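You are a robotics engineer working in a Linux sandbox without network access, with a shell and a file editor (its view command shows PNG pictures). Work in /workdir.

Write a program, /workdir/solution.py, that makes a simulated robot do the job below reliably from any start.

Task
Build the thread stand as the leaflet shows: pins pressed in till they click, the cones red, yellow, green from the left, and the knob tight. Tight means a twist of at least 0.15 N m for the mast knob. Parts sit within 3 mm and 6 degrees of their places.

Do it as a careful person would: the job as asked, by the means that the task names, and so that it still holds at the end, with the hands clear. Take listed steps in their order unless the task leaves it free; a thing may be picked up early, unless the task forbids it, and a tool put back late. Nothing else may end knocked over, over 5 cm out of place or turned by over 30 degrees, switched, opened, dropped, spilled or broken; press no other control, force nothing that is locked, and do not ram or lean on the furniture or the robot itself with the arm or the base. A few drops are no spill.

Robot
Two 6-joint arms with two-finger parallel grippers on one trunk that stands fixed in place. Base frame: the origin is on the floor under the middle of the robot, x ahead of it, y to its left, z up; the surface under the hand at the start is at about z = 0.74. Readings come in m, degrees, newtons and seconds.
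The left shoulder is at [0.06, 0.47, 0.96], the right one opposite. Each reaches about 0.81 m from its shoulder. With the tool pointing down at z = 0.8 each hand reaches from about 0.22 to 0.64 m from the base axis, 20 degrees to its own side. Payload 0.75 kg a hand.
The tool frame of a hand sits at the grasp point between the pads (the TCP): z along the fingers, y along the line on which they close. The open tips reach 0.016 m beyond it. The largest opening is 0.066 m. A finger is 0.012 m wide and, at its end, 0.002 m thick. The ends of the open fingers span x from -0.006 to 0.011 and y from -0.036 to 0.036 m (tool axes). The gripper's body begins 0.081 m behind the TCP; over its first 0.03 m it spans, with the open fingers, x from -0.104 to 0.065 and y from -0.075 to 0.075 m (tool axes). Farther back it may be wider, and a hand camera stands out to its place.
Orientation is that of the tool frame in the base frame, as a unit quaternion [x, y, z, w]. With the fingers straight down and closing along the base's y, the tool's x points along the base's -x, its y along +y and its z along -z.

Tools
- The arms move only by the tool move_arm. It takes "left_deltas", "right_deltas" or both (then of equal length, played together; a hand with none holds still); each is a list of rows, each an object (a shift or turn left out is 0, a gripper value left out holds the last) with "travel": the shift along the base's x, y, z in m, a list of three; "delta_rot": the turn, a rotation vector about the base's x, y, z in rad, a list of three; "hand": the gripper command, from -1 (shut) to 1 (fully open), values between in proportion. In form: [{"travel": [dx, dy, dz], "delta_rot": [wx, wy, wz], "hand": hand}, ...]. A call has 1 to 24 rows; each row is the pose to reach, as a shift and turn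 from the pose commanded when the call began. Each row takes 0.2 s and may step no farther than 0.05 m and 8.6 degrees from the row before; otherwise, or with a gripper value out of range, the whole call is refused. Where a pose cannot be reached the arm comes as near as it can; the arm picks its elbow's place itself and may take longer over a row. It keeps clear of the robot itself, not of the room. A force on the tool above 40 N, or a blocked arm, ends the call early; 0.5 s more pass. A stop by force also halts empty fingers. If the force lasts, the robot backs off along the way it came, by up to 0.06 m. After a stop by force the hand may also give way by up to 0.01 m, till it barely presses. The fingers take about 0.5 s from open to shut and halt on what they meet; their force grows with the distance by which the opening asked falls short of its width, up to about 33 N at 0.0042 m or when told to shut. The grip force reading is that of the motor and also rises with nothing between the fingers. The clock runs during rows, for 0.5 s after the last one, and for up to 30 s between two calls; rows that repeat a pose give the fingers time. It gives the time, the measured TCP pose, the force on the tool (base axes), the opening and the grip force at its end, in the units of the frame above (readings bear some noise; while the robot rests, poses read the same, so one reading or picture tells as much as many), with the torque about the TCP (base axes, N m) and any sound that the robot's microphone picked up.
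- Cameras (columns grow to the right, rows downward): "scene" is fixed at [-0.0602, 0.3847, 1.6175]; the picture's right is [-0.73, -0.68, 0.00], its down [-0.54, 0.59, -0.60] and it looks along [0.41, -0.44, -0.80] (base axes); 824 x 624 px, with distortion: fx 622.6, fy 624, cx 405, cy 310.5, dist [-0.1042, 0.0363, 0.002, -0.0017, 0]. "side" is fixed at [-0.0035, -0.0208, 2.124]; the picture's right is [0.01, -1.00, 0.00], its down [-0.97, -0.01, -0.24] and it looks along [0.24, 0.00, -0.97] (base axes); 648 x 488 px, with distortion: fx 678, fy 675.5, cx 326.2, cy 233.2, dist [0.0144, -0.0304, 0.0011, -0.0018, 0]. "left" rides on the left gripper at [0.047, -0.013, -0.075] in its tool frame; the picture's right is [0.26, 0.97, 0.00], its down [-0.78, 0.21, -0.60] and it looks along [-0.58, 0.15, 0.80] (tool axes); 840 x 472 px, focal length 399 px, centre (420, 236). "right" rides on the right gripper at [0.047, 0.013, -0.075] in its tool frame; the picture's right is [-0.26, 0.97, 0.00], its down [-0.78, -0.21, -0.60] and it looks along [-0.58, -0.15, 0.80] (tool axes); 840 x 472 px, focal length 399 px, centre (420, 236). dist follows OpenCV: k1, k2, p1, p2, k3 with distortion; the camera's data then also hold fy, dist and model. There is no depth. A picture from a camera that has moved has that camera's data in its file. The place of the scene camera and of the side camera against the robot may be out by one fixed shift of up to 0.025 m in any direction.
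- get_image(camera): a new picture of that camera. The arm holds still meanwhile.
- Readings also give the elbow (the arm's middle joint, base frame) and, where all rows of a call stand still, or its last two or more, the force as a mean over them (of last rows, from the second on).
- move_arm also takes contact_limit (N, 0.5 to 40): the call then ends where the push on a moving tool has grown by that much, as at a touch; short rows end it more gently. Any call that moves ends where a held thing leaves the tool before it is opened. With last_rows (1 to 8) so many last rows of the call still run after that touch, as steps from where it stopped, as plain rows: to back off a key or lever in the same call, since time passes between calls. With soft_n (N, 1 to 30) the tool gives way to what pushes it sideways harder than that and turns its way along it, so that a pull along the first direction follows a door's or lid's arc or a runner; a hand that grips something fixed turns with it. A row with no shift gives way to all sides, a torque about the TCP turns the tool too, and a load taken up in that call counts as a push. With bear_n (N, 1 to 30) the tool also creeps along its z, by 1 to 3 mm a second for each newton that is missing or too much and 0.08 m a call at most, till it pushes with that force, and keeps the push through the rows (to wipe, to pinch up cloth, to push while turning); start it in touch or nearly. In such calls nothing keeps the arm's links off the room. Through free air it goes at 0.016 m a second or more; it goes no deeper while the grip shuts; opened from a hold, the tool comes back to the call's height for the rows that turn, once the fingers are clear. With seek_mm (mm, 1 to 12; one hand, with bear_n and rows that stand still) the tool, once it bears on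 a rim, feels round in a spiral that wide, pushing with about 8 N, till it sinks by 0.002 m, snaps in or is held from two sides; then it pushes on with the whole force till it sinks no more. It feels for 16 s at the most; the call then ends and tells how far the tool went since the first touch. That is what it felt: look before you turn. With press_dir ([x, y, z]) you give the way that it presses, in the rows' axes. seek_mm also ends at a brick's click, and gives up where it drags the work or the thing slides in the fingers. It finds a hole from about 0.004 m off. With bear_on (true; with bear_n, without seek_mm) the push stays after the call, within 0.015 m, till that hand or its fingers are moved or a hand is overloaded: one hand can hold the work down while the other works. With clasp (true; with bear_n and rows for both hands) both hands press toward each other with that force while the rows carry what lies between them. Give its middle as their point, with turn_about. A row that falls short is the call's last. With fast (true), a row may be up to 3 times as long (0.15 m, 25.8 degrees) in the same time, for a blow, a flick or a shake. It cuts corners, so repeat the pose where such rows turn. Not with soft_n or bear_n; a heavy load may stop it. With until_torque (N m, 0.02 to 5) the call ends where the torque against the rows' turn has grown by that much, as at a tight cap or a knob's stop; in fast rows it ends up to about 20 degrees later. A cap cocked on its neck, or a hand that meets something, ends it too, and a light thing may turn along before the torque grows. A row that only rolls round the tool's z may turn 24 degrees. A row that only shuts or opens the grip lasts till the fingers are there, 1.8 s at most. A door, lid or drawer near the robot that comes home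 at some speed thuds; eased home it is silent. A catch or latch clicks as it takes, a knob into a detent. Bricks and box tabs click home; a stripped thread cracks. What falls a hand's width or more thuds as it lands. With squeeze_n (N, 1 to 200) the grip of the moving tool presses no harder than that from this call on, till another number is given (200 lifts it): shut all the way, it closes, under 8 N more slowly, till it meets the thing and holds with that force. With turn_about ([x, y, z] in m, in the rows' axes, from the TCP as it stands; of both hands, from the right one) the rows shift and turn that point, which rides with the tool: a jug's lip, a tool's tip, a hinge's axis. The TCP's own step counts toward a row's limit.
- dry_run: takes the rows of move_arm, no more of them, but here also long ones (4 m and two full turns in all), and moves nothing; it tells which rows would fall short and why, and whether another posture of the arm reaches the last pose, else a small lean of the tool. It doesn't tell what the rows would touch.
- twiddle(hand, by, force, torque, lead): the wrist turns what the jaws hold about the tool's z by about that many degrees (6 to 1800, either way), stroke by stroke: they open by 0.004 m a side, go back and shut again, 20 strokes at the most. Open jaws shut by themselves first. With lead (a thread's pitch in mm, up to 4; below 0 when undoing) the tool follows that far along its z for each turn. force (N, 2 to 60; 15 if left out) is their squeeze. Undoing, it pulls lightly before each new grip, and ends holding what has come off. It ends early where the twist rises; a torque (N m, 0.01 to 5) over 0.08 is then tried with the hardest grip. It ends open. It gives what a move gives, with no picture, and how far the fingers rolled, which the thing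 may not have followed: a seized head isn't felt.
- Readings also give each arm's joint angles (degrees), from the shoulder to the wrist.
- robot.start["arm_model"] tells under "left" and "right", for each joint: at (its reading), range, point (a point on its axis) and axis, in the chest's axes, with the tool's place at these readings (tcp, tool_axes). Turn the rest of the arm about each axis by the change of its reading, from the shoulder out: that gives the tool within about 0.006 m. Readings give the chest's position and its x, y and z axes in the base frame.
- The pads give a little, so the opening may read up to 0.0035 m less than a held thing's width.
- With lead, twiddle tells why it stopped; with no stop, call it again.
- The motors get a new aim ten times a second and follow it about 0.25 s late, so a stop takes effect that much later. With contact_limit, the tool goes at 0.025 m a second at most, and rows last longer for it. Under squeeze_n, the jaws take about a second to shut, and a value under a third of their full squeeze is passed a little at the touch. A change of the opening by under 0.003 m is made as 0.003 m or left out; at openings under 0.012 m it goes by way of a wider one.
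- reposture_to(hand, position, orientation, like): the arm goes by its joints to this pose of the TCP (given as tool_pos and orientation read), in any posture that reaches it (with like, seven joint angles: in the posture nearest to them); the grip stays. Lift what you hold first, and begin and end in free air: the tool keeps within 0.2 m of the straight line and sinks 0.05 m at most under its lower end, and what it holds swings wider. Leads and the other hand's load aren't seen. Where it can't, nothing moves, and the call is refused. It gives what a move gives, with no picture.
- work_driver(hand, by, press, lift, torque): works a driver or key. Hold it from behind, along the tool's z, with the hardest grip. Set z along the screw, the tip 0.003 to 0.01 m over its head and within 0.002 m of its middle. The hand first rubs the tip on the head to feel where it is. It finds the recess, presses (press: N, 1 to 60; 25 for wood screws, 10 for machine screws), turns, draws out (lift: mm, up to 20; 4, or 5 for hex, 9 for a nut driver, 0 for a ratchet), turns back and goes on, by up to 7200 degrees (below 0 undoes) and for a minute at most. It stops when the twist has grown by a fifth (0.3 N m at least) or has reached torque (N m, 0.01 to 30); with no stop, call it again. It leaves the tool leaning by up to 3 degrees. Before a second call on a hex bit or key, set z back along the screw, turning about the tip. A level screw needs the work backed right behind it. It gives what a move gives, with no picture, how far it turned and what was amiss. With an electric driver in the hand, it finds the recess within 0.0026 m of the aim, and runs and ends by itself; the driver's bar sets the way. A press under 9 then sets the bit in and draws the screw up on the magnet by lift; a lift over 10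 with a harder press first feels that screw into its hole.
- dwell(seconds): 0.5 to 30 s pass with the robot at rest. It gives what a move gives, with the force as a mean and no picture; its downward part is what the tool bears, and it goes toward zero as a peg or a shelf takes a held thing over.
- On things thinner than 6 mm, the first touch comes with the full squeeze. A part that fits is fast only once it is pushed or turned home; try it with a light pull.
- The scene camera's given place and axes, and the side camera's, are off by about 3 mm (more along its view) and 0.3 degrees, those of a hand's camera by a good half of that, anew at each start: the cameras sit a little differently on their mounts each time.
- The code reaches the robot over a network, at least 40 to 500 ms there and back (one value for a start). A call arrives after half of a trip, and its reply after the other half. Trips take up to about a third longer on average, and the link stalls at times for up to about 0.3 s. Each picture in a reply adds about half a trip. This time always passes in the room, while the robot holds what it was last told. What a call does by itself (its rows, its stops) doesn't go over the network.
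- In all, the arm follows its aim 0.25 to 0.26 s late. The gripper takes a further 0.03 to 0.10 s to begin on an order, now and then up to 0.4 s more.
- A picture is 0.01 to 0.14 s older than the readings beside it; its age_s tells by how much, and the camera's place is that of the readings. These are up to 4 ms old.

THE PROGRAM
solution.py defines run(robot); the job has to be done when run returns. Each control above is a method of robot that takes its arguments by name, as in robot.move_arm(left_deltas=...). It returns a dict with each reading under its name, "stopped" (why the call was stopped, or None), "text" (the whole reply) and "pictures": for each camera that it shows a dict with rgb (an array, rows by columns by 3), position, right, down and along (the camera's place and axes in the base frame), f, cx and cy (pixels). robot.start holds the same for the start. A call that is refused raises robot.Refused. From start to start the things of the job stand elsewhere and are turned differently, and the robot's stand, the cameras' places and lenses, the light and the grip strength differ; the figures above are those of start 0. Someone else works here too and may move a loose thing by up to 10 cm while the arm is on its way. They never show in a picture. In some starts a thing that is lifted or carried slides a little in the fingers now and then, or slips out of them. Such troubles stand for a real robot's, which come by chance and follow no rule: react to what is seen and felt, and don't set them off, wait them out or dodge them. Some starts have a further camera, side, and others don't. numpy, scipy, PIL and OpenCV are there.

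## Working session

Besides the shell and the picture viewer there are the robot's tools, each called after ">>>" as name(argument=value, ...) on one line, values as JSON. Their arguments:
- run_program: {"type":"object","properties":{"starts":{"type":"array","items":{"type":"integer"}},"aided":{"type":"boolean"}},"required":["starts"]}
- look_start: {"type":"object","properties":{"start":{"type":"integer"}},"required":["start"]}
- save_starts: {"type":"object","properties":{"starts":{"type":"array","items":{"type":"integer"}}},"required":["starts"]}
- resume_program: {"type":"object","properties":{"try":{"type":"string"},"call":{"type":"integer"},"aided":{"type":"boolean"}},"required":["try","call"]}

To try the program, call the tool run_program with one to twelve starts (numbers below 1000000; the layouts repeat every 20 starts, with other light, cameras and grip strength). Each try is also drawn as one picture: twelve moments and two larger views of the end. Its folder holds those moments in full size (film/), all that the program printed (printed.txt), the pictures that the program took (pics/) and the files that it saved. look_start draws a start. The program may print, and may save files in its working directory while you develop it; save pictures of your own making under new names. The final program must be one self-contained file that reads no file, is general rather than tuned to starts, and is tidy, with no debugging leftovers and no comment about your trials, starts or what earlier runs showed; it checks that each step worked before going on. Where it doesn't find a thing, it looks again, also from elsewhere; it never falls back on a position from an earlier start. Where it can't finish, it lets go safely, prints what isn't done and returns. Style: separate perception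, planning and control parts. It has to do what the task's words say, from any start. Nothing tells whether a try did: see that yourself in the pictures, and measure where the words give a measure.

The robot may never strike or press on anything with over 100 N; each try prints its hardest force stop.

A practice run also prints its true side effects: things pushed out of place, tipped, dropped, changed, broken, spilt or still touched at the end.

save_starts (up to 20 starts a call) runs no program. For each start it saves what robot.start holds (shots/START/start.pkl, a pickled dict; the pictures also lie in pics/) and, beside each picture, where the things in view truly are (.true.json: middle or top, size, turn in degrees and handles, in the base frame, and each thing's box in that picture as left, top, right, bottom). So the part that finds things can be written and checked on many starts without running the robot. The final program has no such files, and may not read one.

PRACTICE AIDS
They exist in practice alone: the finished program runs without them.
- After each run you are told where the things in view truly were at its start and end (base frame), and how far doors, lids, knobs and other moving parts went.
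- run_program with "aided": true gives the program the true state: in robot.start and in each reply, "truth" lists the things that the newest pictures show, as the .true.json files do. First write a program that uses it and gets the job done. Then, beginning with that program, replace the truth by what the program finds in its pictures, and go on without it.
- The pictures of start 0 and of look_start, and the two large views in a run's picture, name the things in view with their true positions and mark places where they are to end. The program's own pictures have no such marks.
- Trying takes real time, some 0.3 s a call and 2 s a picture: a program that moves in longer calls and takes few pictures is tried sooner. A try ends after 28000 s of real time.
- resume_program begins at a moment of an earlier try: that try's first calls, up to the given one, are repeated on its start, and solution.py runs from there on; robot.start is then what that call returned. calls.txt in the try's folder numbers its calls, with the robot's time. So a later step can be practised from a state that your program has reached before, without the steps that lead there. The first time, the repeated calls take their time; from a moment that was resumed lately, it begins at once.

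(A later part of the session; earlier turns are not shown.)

View /tmp/scene0.png

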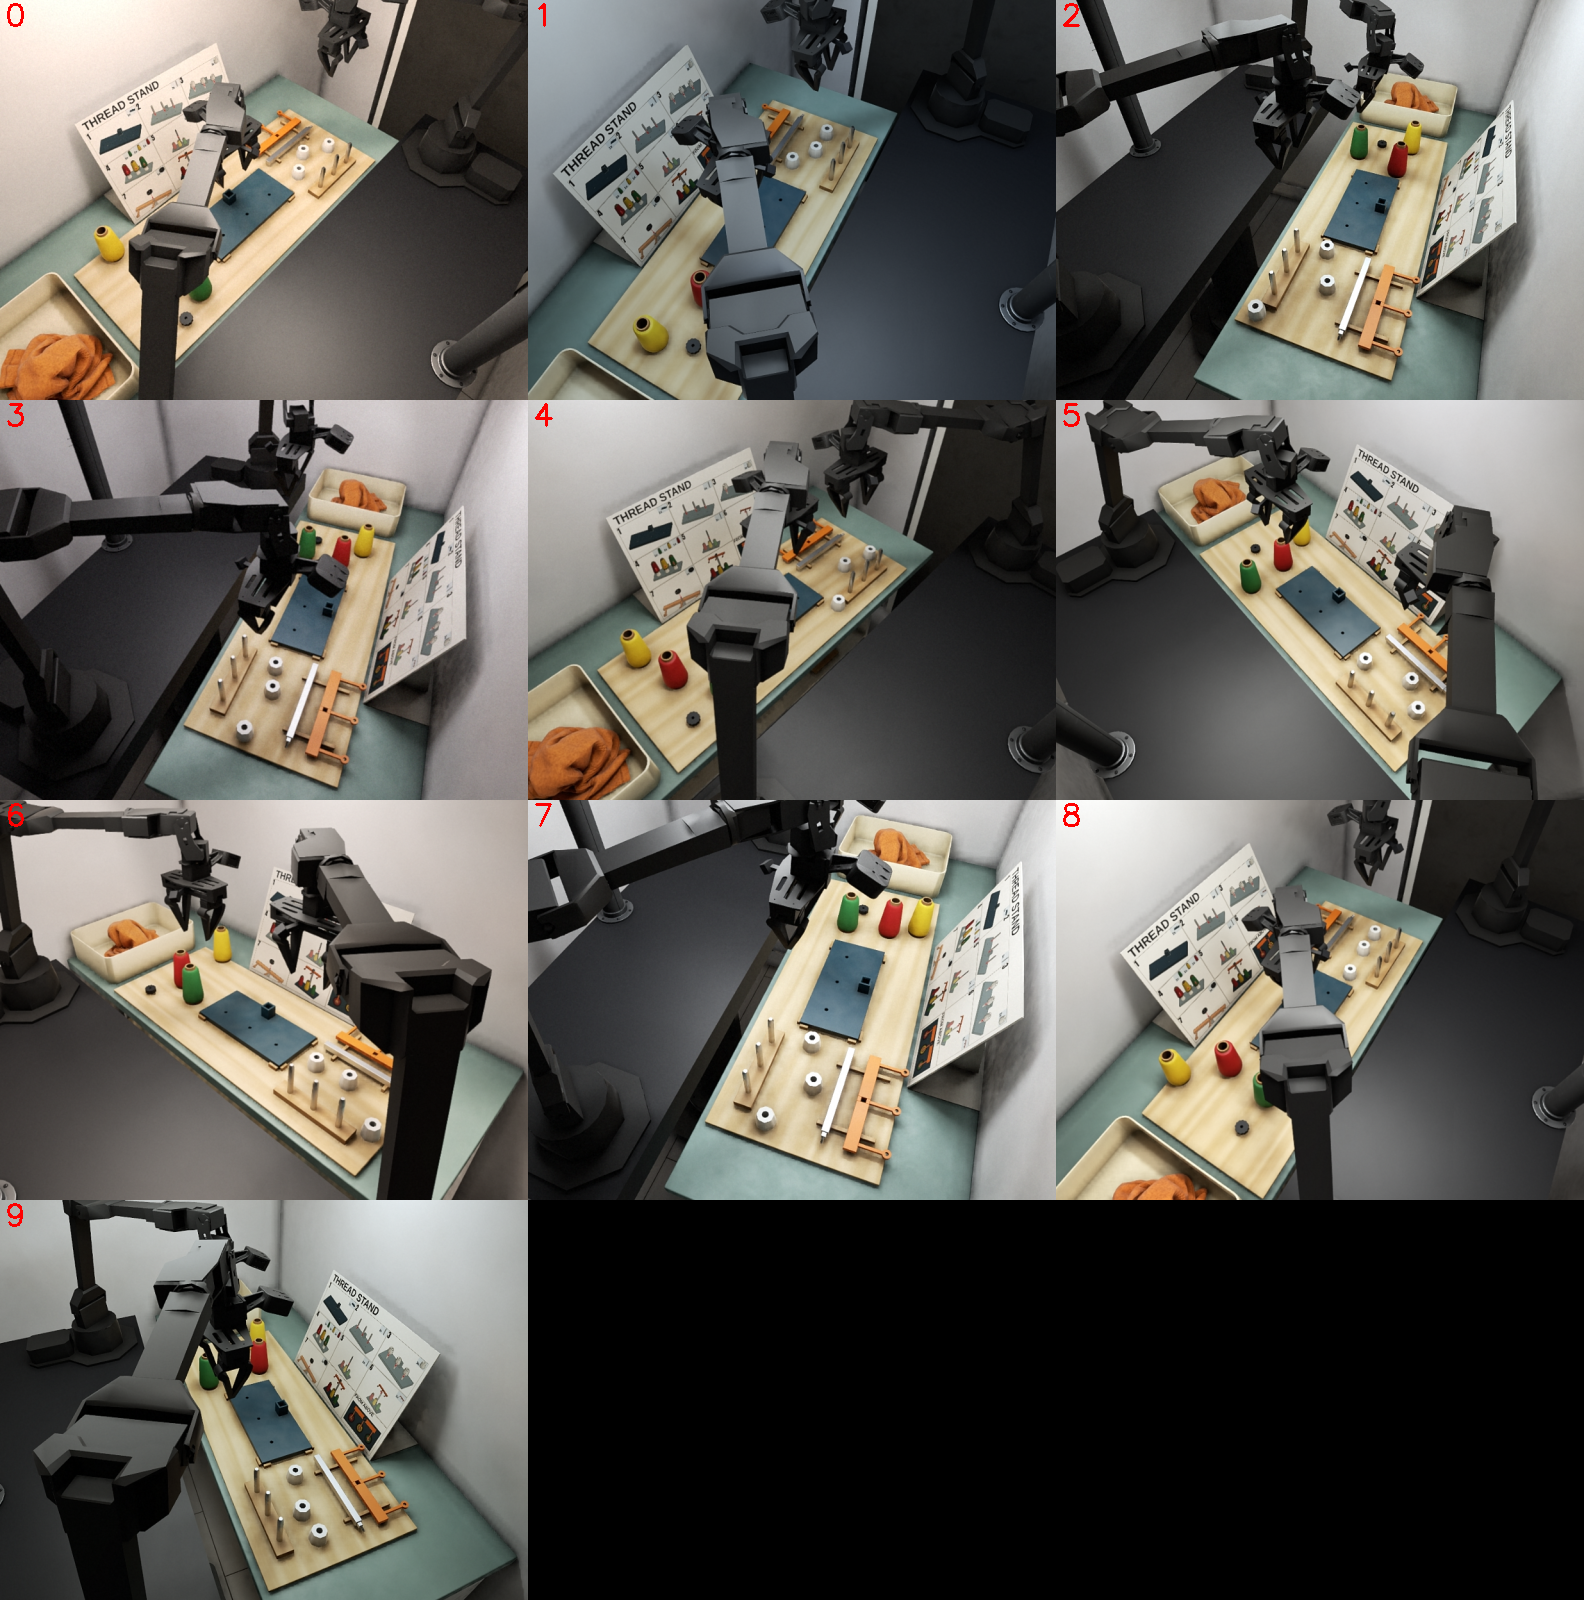

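View /tmp/side0.png

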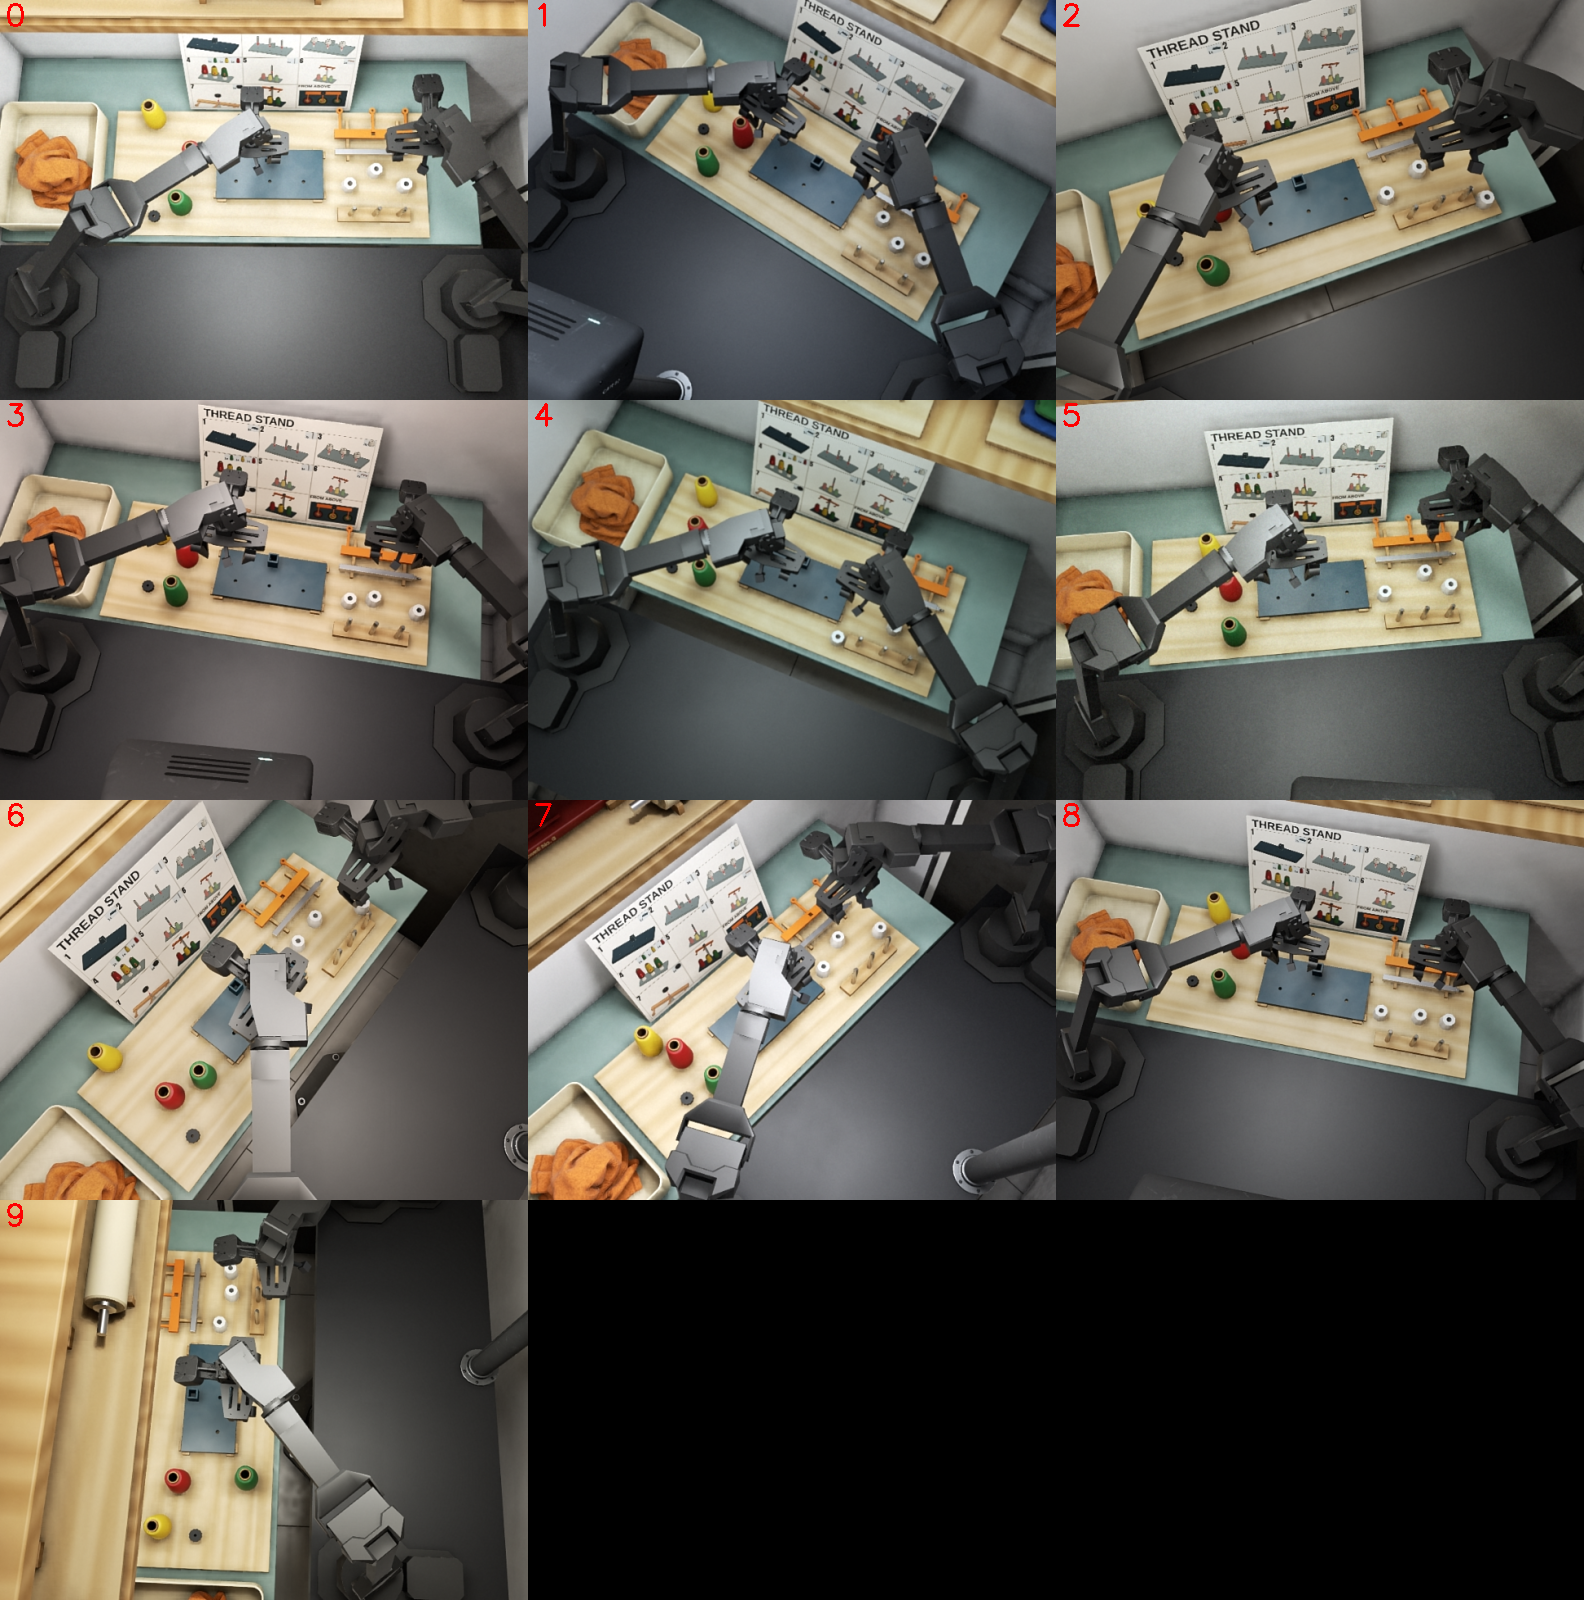

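```bash
cd /workdir; cat > /tmp/a.py <<'E'
import json,glob,pickle,numpy as np
for s in range(20):
    th={}
    for f in glob.glob(f'shots/{s}/pics/*.true.json'):
        for t in json.load(open(f))['things']:
            th[(t['name'],tuple(t['centre']))]=t
    b=[t for t in th.values() if t['name']=='stand base'][0]
    o=np.array(b['centre'][:2])
    def r(n): return ' '.join('(%d,%d)'%tuple(np.round((np.array(t['centre'][:2])-o)*1000)) for k,t in sorted(th.items()) if t['name']==n)
    def y(n): return [t['yaw'] for t in th.values() if t['name']==n]
    print(s,b['centre'],b['yaw'],'H',r('cone holder'),'C',r('serger cone'),'K',r('mast knob'),'M',r('square mast'),y('square mast'),'G',r('thread guide'),y('thread guide'),'P',r('spool pin'),'L',r('thread stand leaflet'), set(t['name'] for t in th.values())-{'cone holder','serger cone','mast knob','square mast','thread guide','spool pin','thread stand leaflet','stand base','cone stand board'})
E
python3 /tmp/a.py
```

```text
0 [0.372, -0.02, 0.772] -90.0 H (-27,-340) (-27,-200) (11,-267) C (-82,220) (40,192) (146,297) K (-110,287) M (58,-268) [2.0] G (137,-265) [90.0] P (-102,-320) (-102,-260) (-102,-200) L (253,0) set()
1 [0.372, 0.03, 0.772] -90.0 H (-27,-340) (-27,-270) (11,-209) C (-108,229) (5,200) (48,327) K (-29,303) M (58,-268) [0.0] G (137,-265) [90.0] P (-102,-320) (-102,-260) (-102,-200) L (253,0) set()
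2 [0.422, 0.08, 0.772] -90.0 H (-119,-370) (-40,-171) (-6,-260) C (-82,220) (46,180) (63,304) K (-26,292) M (58,-268) [1.0] G (137,-265) [90.0] P (-102,-320) (-102,-260) (-102,-200) L (253,0) set()
3 [0.372, 0.03, 0.772] -90.0 H (-31,-367) (-27,-200) (-12,-259) C (-82,220) (25,216) (78,300) K (-67,297) M (58,-268) [0.0] G (137,-265) [90.0] P (-102,-320) (-102,-260) (-102,-200) L (253,2) set()
4 [0.422, 0.08, 0.772] -90.0 H (-105,-148) (-48,-360) (-27,-270) C (-82,220) (15,278) (122,308) K (-92,310) M (58,-268) [-2.0] G (137,-265) [90.0] P (-102,-320) (-102,-260) (-102,-200) L (253,0) set()
5 [0.372, 0.03, 0.772] -90.0 H (-31,-177) (-27,-340) (15,-284) C (-106,193) (9,199) (112,242) K (-20,298) M (58,-268) [4.0] G (137,-265) [90.0] P (-102,-320) (-102,-260) (-102,-200) L (253,0) set()
6 [0.422, 0.08, 0.772] -90.0 H (-66,-370) (0,-185) (7,-266) C (-31,201) (-4,276) (160,302) K (-92,310) M (58,-268) [-2.0] G (137,-265) [90.0] P (-102,-320) (-102,-260) (-102,-200) L (253,0) set()
7 [0.372, 0.03, 0.772] -90.0 H (-51,-359) (-24,-174) (8,-262) C (-51,208) (56,226) (129,257) K (-26,281) M (58,-268) [3.0] G (137,-265) [90.0] P (-102,-320) (-102,-260) (-102,-200) L (255,11) set()
8 [0.372, 0.03, 0.772] -90.0 H (-35,-174) (-27,-340) (-27,-270) C (-44,222) (69,207) (157,286) K (-40,308) M (58,-268) [2.0] G (137,-265) [90.0] P (-102,-320) (-102,-260) (-102,-200) L (253,0) set()
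9 [0.422, 0.08, 0.772] -90.0 H (-33,-278) (-27,-340) (-8,-191) C (-95,193) (62,206) (98,310) K (15,326) M (58,-268) [1.0] G (137,-265) [90.0] P (-102,-320) (-102,-260) (-102,-200) L (253,0) set()
10 [0.422, -0.02, 0.772] -90.0 H (-25,-329) (0,-193) (8,-257) C (-102,212) (8,267) (98,310) K (-92,310) M (58,-268) [-2.0] G (137,-265) [90.0] P (-102,-320) (-102,-260) (-102,-200) L (253,0) set()
11 [0.372, 0.08, 0.772] -90.0 H (-57,-353) (-27,-270) (-27,-200) C (-96,235) (47,211) (90,325) K (-38,321) M (58,-268) [-1.0] G (137,-265) [90.0] P (-102,-320) (-102,-260) (-102,-200) L (253,0) set()
12 [0.372, 0.03, 0.772] -90.0 H (-29,-180) (-27,-340) (-27,-270) C (-103,212) (-7,279) (98,310) K (-92,310) M (58,-268) [-2.0] G (137,-265) [90.0] P (-102,-320) (-102,-260) (-102,-200) L (253,0) set()
13 [0.422, -0.02, 0.772] -90.0 H (-27,-340) (-27,-270) (-27,-200) C (-82,220) (3,198) (98,310) K (-90,329) M (58,-268) [0.0] G (137,-265) [90.0] P (-102,-320) (-102,-260) (-102,-200) L (253,0) set()
14 [0.372, 0.08, 0.772] -90.0 H (-43,-254) (-27,-200) (1,-342) C (-82,220) (37,197) (171,306) K (13,310) M (58,-268) [1.0] G (137,-265) [90.0] P (-102,-320) (-102,-260) (-102,-200) L (253,0) set()
15 [0.372, 0.08, 0.772] -90.0 H (-55,-270) (-6,-191) (-5,-341) C (-84,190) (4,198) (93,264) K (-99,330) M (58,-268) [3.0] G (137,-265) [90.0] P (-102,-320) (-102,-260) (-102,-200) L (253,0) set()
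16 [0.372, 0.03, 0.772] -90.0 H (-27,-340) (-27,-270) (-27,-200) C (-90,193) (13,254) (119,295) K (-65,321) M (58,-268) [0.0] G (137,-265) [90.0] P (-102,-320) (-102,-260) (-102,-200) L (253,0) set()
17 [0.372, 0.03, 0.772] -90.0 H (-48,-277) (-24,-368) (5,-193) C (-82,220) (8,220) (93,271) K (-22,290) M (58,-268) [2.0] G (137,-265) [90.0] P (-102,-320) (-102,-260) (-102,-200) L (253,0) set()
18 [0.372, 0.08, 0.772] -90.0 H (-37,-285) (-5,-365) (3,-176) C (-65,185) (8,220) (38,300) K (-68,285) M (58,-268) [1.0] G (137,-265) [90.0] P (-102,-320) (-102,-260) (-102,-200) L (253,0) set()
19 [0.372, 0.03, 0.772] -90.0 H (-89,-376) (-44,-265) (-27,-340) C (-94,231) (41,183) (68,315) K (-26,281) M (58,-268) [2.0] G (137,-265) [90.0] P (-102,-320) (-102,-260) (-102,-200) L (255,-1) set()
```

>>> look_start(start=2)

```text
time_s: 0.0
left_tool_pos: [0.365, 0.2019, 0.9873]
left_orientation: [0.002, 1.0, 0.005, -0.005]
left_wrist_force: [0.5, 0.1, 0.1]
left_wrist_torque: [0.01, 0.02, -0.02]
left_width: 0.066
left_gripper_force: 0.0
left_joint angles: [41.3, 10.8, 0.0, 90.1, -0.1, 80.0, 41.1]
left_elbow: [0.146, 0.3938, 1.2439]
right_tool_pos: [0.3245, -0.1388, 1.0613]
right_orientation: [-0.002, 1.0, -0.005, -0.004]
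right_wrist_force: [-0.3, -0.7, -1.2]
right_wrist_torque: [0.03, 0.01, 0.05]
right_width: 0.066
right_gripper_force: 0.1
right_joint angles: [51.4, 13.4, 0.0, 72.1, 0.1, 95.2, 51.1]
right_elbow: [0.14, -0.37, 1.2381]
chest position: [0.0001, -0.0, 0.96]
chest axes: [[1.0, 0.0, 0.0], [0.0, 1.0, 0.0], [0.0, 0.0, 1.0]]
pictures: runs/002_start2/pics/000_scene.png, runs/002_start2/pics/000_right.png, runs/002_start2/pics/000_left.png, runs/002_start2/pics/000_side.png
```

```bash
cd /workdir; cat > /tmp/c.py <<'E'
import pickle,cv2,numpy as np
ims=[]
for s in [2,5,8,3]:
    st=pickle.load(open(f'shots/{s}/start.pkl','rb'))
    ims.append(cv2.rotate(st['pictures']['left']['rgb'][:,:,::-1],cv2.ROTATE_180))
cv2.imwrite('/tmp/l.png',np.vstack([np.hstack(ims[:2]),np.hstack(ims[2:])]))
E
python3 /tmp/c.py
```

```text
(no output)
```

View /tmp/l.png

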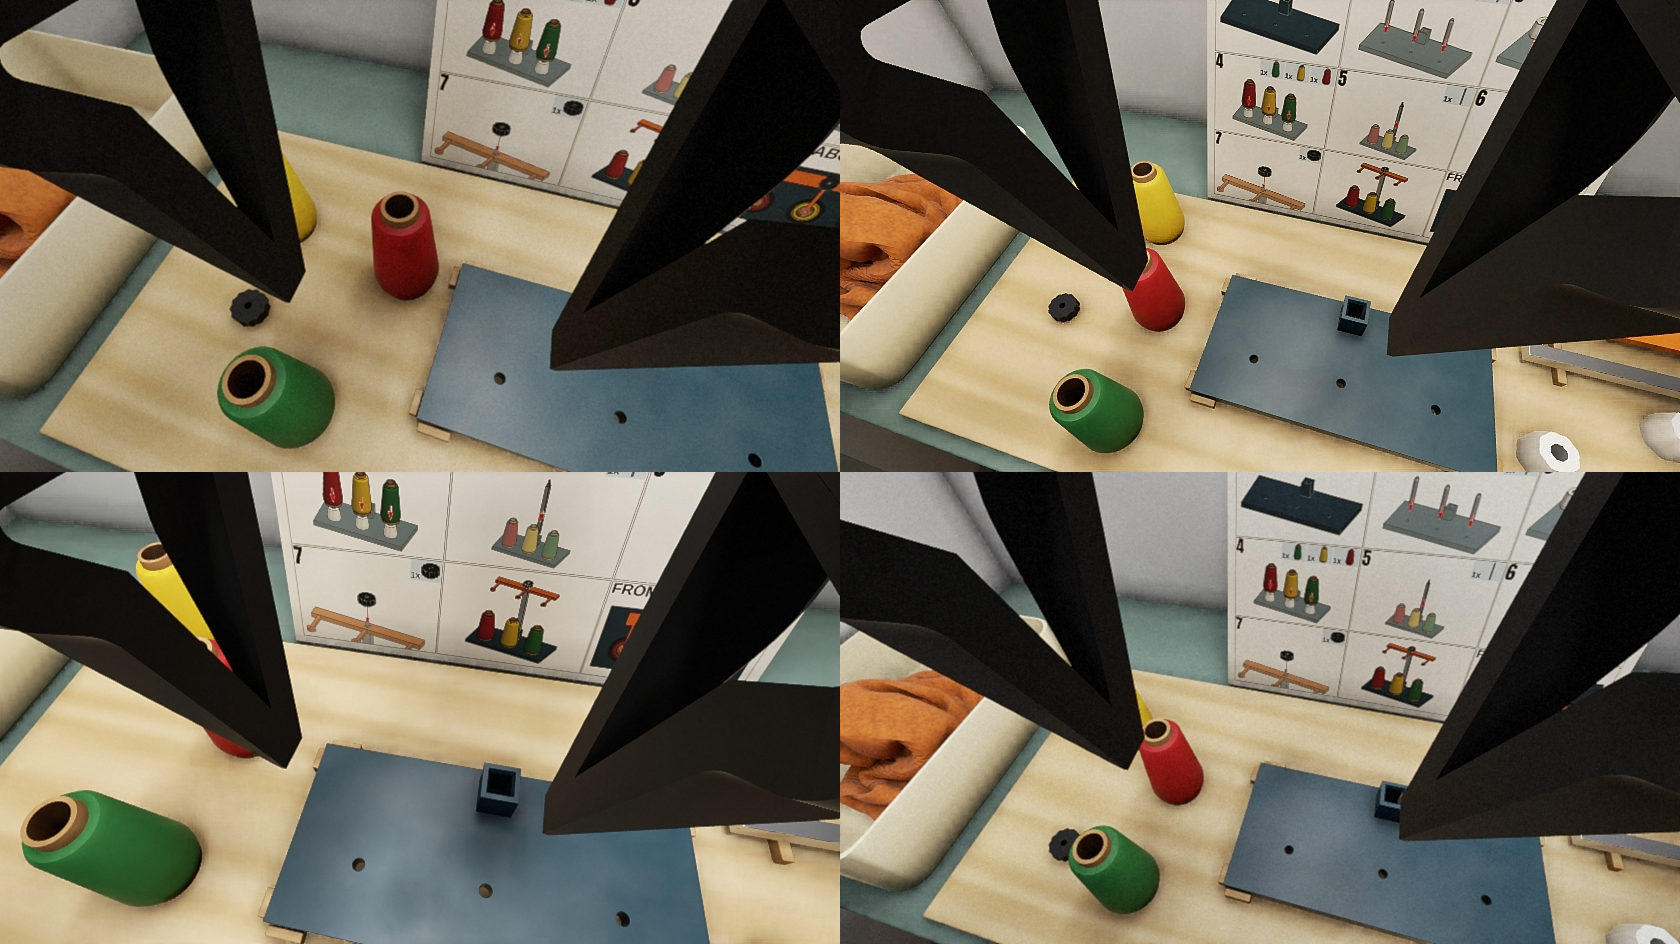

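```bash
cd /workdir; mkdir -p dev; cat > solution.py <<'E'
import numpy as np, pickle, os, sys, time
from scipy.spatial.transform import Rotation as Rot
DOWN=Rot.from_quat([0,1,0,0])
def run(robot):
    print(os.getcwd(), sys.path, os.path.exists('/workdir/dev'), os.cpu_count())
    print([a for a in dir(robot) if not a.startswith('_')])
    st={'r':robot.start}; log=[]
    def pose(h): return np.array(st['r'][h+'_tool_pos']),Rot.from_quat(st['r'][h+'_orientation'])
    def go(h,p,R,hand=None):
        p0,R0=pose(h); d=np.array(p)-p0; w=(R*R0.inv()).as_rotvec()
        n=int(max(2,np.ceil(np.linalg.norm(d)/0.04),np.ceil(np.degrees(np.linalg.norm(w))/7)))
        rows=[{'travel':list(d*(i+1)/n),'delta_rot':list(w*(i+1)/n)} for i in range(n)]
        if hand is not None: rows[0]['hand']=hand
        t=time.time()
        st['r']=robot.move_arm(**{h+'_deltas':rows})
        p1,R1=pose(h)
        print(h,'err mm',np.round((p1-p)*1000,1),'deg',np.round(np.degrees((R1*R.inv()).as_rotvec()),1),st['r']['stopped'],list(st['r'].get('pictures',{})),round(time.time()-t,2))
    def pic(c):
        t=time.time()
        r=robot.get_image(camera=c); log.append((c,r,{k:v for k,v in st['r'].items() if k!='pictures'})); print('pic',c,list(r.keys()),time.time()-t); return r
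    def ori(yaw,pitch): return Rot.from_euler('z',yaw,degrees=True)*Rot.from_euler('y',pitch,degrees=True)*DOWN
    go('left',[0.33,0.1,1.05],ori(0,-20)); print(st['r']['text']); print(st['r'].keys()); r=pic('left'); print(r['text']); print(r.get('truth'))
    go('left',[0.40,0.05,0.95],ori(0,-35)); pic('left')
    go('left',[0.35,0.25,1.0],ori(0,0)); pic('left')
    go('right',[0.3,-0.28,0.95],ori(0,0)); pic('right')
    go('right',[0.27,-0.28,0.88],ori(0,0)); go('right',[0.27,-0.28,0.88],ori(0,0)); pic('right')
    go('right',[0.42,-0.36,0.83],ori(0,0)); go('right',[0.42,-0.36,0.83],ori(0,0));pic('right')
    go('right',[0.48,-0.28,0.83],ori(0,0)); go('right',[0.48,-0.28,0.83],ori(0,0));pic('right')
    go('right',[0.42,-0.20,0.83],ori(0,0)); pic('right')
    go('right',[0.42,-0.20,0.9],ori(0,0))
    go('right',[0.36,-0.05,0.85],ori(0,0)); go('right',[0.36,-0.05,0.85],ori(0,0),hand=-1);pic('right')
    go('right',[0.36,-0.05,0.85],ori(0,0),hand=-0.6);pic('right')
    pic('scene');pic('side')
    pickle.dump(log,open('log.pkl','wb'))
E
```

```text
(no output)
```

>>> run_program(starts=[0], aided=true)

```text
start 0: the program ran to its end; ended at 23 s after 27 calls; force stops 0; side effects: none; picture: runs/003_start0/film.png
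truly, at the start (base frame, m): cone holder middle [0.345, -0.22, 0.764], turned -90.0 degrees; serger cone middle [0.412, 0.172, 0.801], turned -51.0 degrees; cone holder middle [0.383, -0.287, 0.764], turned 86.0 degrees; serger cone middle [0.518, 0.277, 0.801], turned 43.0 degrees; cone holder middle [0.345, -0.36, 0.764], turned -90.0 degrees; serger cone middle [0.29, 0.2, 0.801], turned -90.0 degrees; square mast middle [0.43, -0.288, 0.766], turned 2.0 degrees; thread guide middle [0.509, -0.285, 0.763], turned 90.0 degrees; spool pin middle [0.27, -0.22, 0.795], turned -90.0 degrees; spool pin middle [0.27, -0.28, 0.795], turned -90.0 degrees; spool pin middle [0.27, -0.34, 0.795], turned -90.0 degrees; mast knob middle [0.262, 0.267, 0.757], turned 21.0 degrees; stand base middle [0.372, -0.02, 0.772], turned -90.0 degrees; cone stand board middle [0.38, -0.02, 0.751], turned -90.0 degrees; thread stand leaflet middle [0.625, -0.02, 0.883], turned -90.0 degrees
truly, at the end (base frame, m): cone holder middle [0.345, -0.22, 0.764], turned -90.0 degrees; serger cone middle [0.412, 0.172, 0.801], turned -51.0 degrees; cone holder middle [0.383, -0.287, 0.764], turned 86.0 degrees; serger cone middle [0.518, 0.277, 0.801], turned 43.0 degrees; cone holder middle [0.345, -0.36, 0.764], turned -90.0 degrees; serger cone middle [0.29, 0.2, 0.801], turned -90.0 degrees; square mast middle [0.43, -0.288, 0.766], turned 2.0 degrees; thread guide middle [0.509, -0.285, 0.763], turned 90.0 degrees; spool pin middle [0.27, -0.22, 0.795], turned -90.0 degrees; spool pin middle [0.27, -0.28, 0.795], turned -90.0 degrees; spool pin middle [0.27, -0.34, 0.795], turned -90.0 degrees; mast knob middle [0.262, 0.267, 0.757], turned 21.0 degrees; stand base middle [0.372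, -0.02, 0.772], turned -90.0 degrees; cone stand board middle [0.38, -0.02, 0.751], turned -90.0 degrees; thread stand leaflet middle [0.625, -0.02, 0.883], turned -90.0 degrees; orange t-shirt middle [0.371, 0.526, 0.777], its own corners (two of the hem, then the upper outer ends) [[0.375, 0.447, 0.746], [0.367, 0.519, 0.746], [0.469, 0.575, 0.746], [0.294, 0.471, 0.746]], the middle of its top edge [0.394, 0.61, 0.75], 20% lying open
t': 0, 'foot_top_z': [0.752, 0.839]}, {'name': 'spool pin', 'centre': [0.27, -0.34, 0.795], 'size': [0.012, 0.012, 0.087], 'yaw': -90.0, 'tilt': 0, 'foot_top_z': [0.752, 0.839]}, {'name': 'mast knob', 'centre': [0.262, 0.267, 0.757], 'size': [0.03, 0.03, 0.016], 'yaw': 21.0, 'tilt': 0, 'foot_top_z': [0.749, 0.765]}, {'name': 'stand base', 'centre': [0.372, -0.02, 0.772], 'size': [0.27, 0.128, 0.046], 'yaw': -90.0, 'tilt': 0, 'foot_top_z': [0.749, 0.795]}, {'name': 'cone stand board', 'centre': [0.38, -0.02, 0.751], 'size': [0.8, 0.33, 0.023], 'yaw': -90.0, 'tilt': 0, 'foot_top_z': [0.74, 0.763]}, {'name': 'thread stand leaflet', 'centre': [0.625, -0.02, 0.883], 'size': [0.42, 0.145, 0.287], 'yaw': -90.0, 'tilt': 0, 'foot_top_z': [0.74, 1.027]}]
left err mm [-4.4  5.8  8.8] deg [-1.1 -0.3 -0.7] None [] 0.91
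pic left ['stopped', 'text', 'taken', 'truth', 'pictures'] 0.5334739685058594
left err mm [ 4.  -3.3 -5.5] deg [ 0.5 -0.3  0.2] None [] 1.16
pic left ['stopped', 'text', 'taken', 'truth', 'pictures'] 0.7565209865570068
right err mm [-2.2 -1.2  3.8] deg [ 0.2 -0.3 -0.1] None [] 0.89
pic right ['stopped', 'text', 'taken', 'truth', 'pictures'] 0.5313255786895752
right err mm [1.3 0.2 1.2] deg [ 0.1 -0.5 -0.1] None [] 0.68
right err mm [ 0.1 -0.7 -2.3] deg [-0.3  0.1  0. ] None [] 0.59
pic right ['stopped', 'text', 'taken', 'truth', 'pictures'] 0.614954948425293
right err mm [-3.6 -1.3 -0.4] deg [-0.1  0.6 -0.1] None [] 0.98
right err mm [-1.8 -0.2 -0.8] deg [0.  0.5 0.5] None [] 0.91
pic right ['stopped', 'text', 'taken', 'truth', 'pictures'] 0.5636796951293945
right err mm [-0.1  1.6 -4.1] deg [ 0.2 -0.1 -0.3] None [] 0.81
right err mm [ 0.1  0.3 -4.1] deg [-0.1  0.3  0.2] None [] 0.63
pic right ['stopped', 'text', 'taken', 'truth', 'pictures'] 0.5297212600708008
right err mm [ 2.2 -2.7 -3.1] deg [-0.9  0.3  0.1] None [] 0.73
pic right ['stopped', 'text', 'taken', 'truth', 'pictures'] 0.9220783710479736
right err mm [ 0.6 -2.4 -5.2] deg [-0.5  0.1 -0.2] None [] 0.64
right err mm [-0.1  3.4 12. ] deg [ 0.6 -1.3  0.2] None [] 0.89
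right err mm [1.2 0.4 1.2] deg [ 0.  -0.2 -0.2] None [] 0.58
pic right ['stopped', 'text', 'taken', 'truth', 'pictures'] 0.6665174961090088
right err mm [1.4 1.6 0.7] deg [ 0.3  0.  -0.1] None [] 0.6
pic right ['stopped', 'text', 'taken', 'truth', 'pictures'] 0.8328869342803955
pic scene ['stopped', 'text', 'taken', 'truth', 'pictures'] 1.1865034103393555
pic side ['stopped', 'text', 'taken', 'truth', 'pictures'] 0.714207649230957
```

```bash
cd /workdir/runs/003_start0; ls . pics film; head -c 2500 printed.txt; echo; head -20 calls.txt | cut -c1-300
```

```text
.:
calls.txt
film
film.png
log.pkl
pics
printed.txt
solution.py

film:
00_0s.png
01_5s.png
02_5s.png
03_11s.png
04_11s.png
05_16s.png
06_16s.png
07_22s.png
08_22s.png
09_22s.png
10_22s.png
11_23s.png

pics:
000_left.json
000_left.png
000_right.json
000_right.png
000_scene.json
000_scene.png
000_side.json
000_side.png
002_left.json
002_left.png
004_left.json
004_left.png
007_left.json
007_left.png
009_right.json
009_right.png
012_right.json
012_right.png
016_right.json
016_right.png
019_right.json
019_right.png
022_right.json
022_right.png
026_right.json
026_right.png
029_right.json
029_right.png
030_scene.json
030_scene.png
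031_side.json
031_side.png
['Refused', 'start']
left err mm [ 3.8 -4.9 -2. ] deg [ 0.6  0.5 -0. ] None [] 0.89
time_s: 1.5
left_tool_pos: [0.3338, 0.0951, 1.048]
left_orientation: [0.001, 0.986, 0.005, 0.169]
left_wrist_force: [6.0, -10.7, 2.7]
left_wrist_torque: [0.17, 0.19, 0.01]
left_width: 0.066
left_gripper_force: 0.0
left_joint angles: [61.2, 13.9, 0.0, 76.2, -17.4, 81.1, 62.4]
left_elbow: [0.123, 0.3562, 1.2371]
right_tool_pos: [0.3285, -0.3084, 1.0769]
right_orientation: [-0.002, 1.0, -0.002, -0.007]
right_wrist_force: [-0.3, 0.2, -0.5]
right_wrist_torque: [-0.09, -0.02, -0.05]
right_width: 0.066
right_gripper_force: 0.1
right_joint angles: [30.9, -8.1, 0.0, 96.0, 0.2, 93.0, 30.7]
right_elbow: [0.0741, -0.4618, 1.2651]
left joints allow a turn about the tool's z of: [230.0, -110.0]
chest position: [0.0001, 0.0001, 0.9601]
chest axes: [[1.0, 0.0, 0.0], [0.0, 1.0, 0.0], [0.0, 0.0, 1.0]]
dict_keys(['stopped', 'text', 'time_s', 'left_tool_pos', 'left_orientation', 'left_wrist_force', 'left_wrist_torque', 'left_width', 'left_gripper_force', 'left_joint angles', 'left_elbow', 'right_tool_pos', 'right_orientation', 'right_wrist_force', 'right_wrist_torque', 'right_width', 'right_gripper_force', 'right_joint angles', 'right_elbow', "left joints allow a turn about the tool's z of", 'chest position', 'chest axes', 'truth', 'pictures'])
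pic left ['stopped', 'text', 'taken', 'truth', 'pictures'] 0.5955970287322998
taken
[{'name': 'cone holder', 'centre': [0.345, -0.22, 0.764], 'size': [0.039, 0.039, 0.03], 'yaw': -90.0, 'tilt': 0, 'foot_top_z': [0.749, 0.779]}, {'name': 'serger cone', 'centre': [0.412, 0.172, 0.801], 'size': [0.056, 0.056, 0.105], 'yaw': -51.0, 'tilt': 0, 'foot_top_z': [0.749, 0.854]}, {'name': 'cone holder', 'centre': [0.383, -0.287, 0.764], 'size': [0.039, 0.039, 0.03], 'yaw': 86.0, 'tilt': 0, 'foot_top_z': [0.749, 0.779]}, {'name': 'serger cone', 'centre': [0.518, 0.277, 0.801], 'size': [0.056, 0.056, 0.105], 'yaw': 43.0, 'tilt': 0, 'foot_top_z': [0.749, 0.854]}, {'name': 'cone holder', 'centre': [0.345, -0.36, 0.764], 'size': [0.039, 0.039, 0.03], 'yaw
1 1.5 s move_arm
2 1.6 s get_image
3 3.2 s move_arm
4 3.4 s get_image
5 5.3 s move_arm
6 5.5 s get_image
7 7.0 s move_arm
8 7.2 s get_image
9 8.3 s move_arm
10 9.4 s move_arm
11 9.5 s get_image
12 11.3 s move_arm
13 12.4 s move_arm
14 12.5 s get_image
15 13.9 s move_arm
16 15.0 s move_arm
17 15.1 s get_image
18 16.5 s move_arm
19 16.6 s get_image
20 17.8 s move_arm
```

```bash
cd /workdir; cat > dev/mont.py <<'E'
#!/usr/bin/env python3
"""mont.py out cols scale files...  (hand pictures are turned upright)"""
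import sys,cv2,numpy as np,os
out,cols,sc=sys.argv[1],int(sys.argv[2]),float(sys.argv[3])
ims=[]
for f in sys.argv[4:]:
    im=cv2.imread(f)
    if im.shape[:2]==(472,840) and 'film' not in f: im=cv2.rotate(im,cv2.ROTATE_180)
    im=cv2.resize(im,None,fx=sc,fy=sc,interpolation=cv2.INTER_AREA if sc<1 else cv2.INTER_CUBIC)
    cv2.putText(im,os.path.basename(f)[:-4],(4,14),0,0.5,(255,0,255),1)
    ims.append(im)
H=max(i.shape[0] for i in ims);W=max(i.shape[1] for i in ims)
ims=[cv2.copyMakeBorder(i,0,H-i.shape[0],0,W-i.shape[1],0) for i in ims]
while len(ims)%cols: ims.append(np.zeros_like(ims[0]))
cv2.imwrite(out,np.vstack([np.hstack(ims[i:i+cols]) for i in range(0,len(ims),cols)]))
E
chmod +x dev/mont.py; cd runs/003_start0/pics; ../../../dev/mont.py /tmp/m.png 2 1 002_left.png 004_left.png 012_right.png 016_right.png 019_right.png 022_right.png 026_right.png 029_right.png
```

```text
(no output)
```

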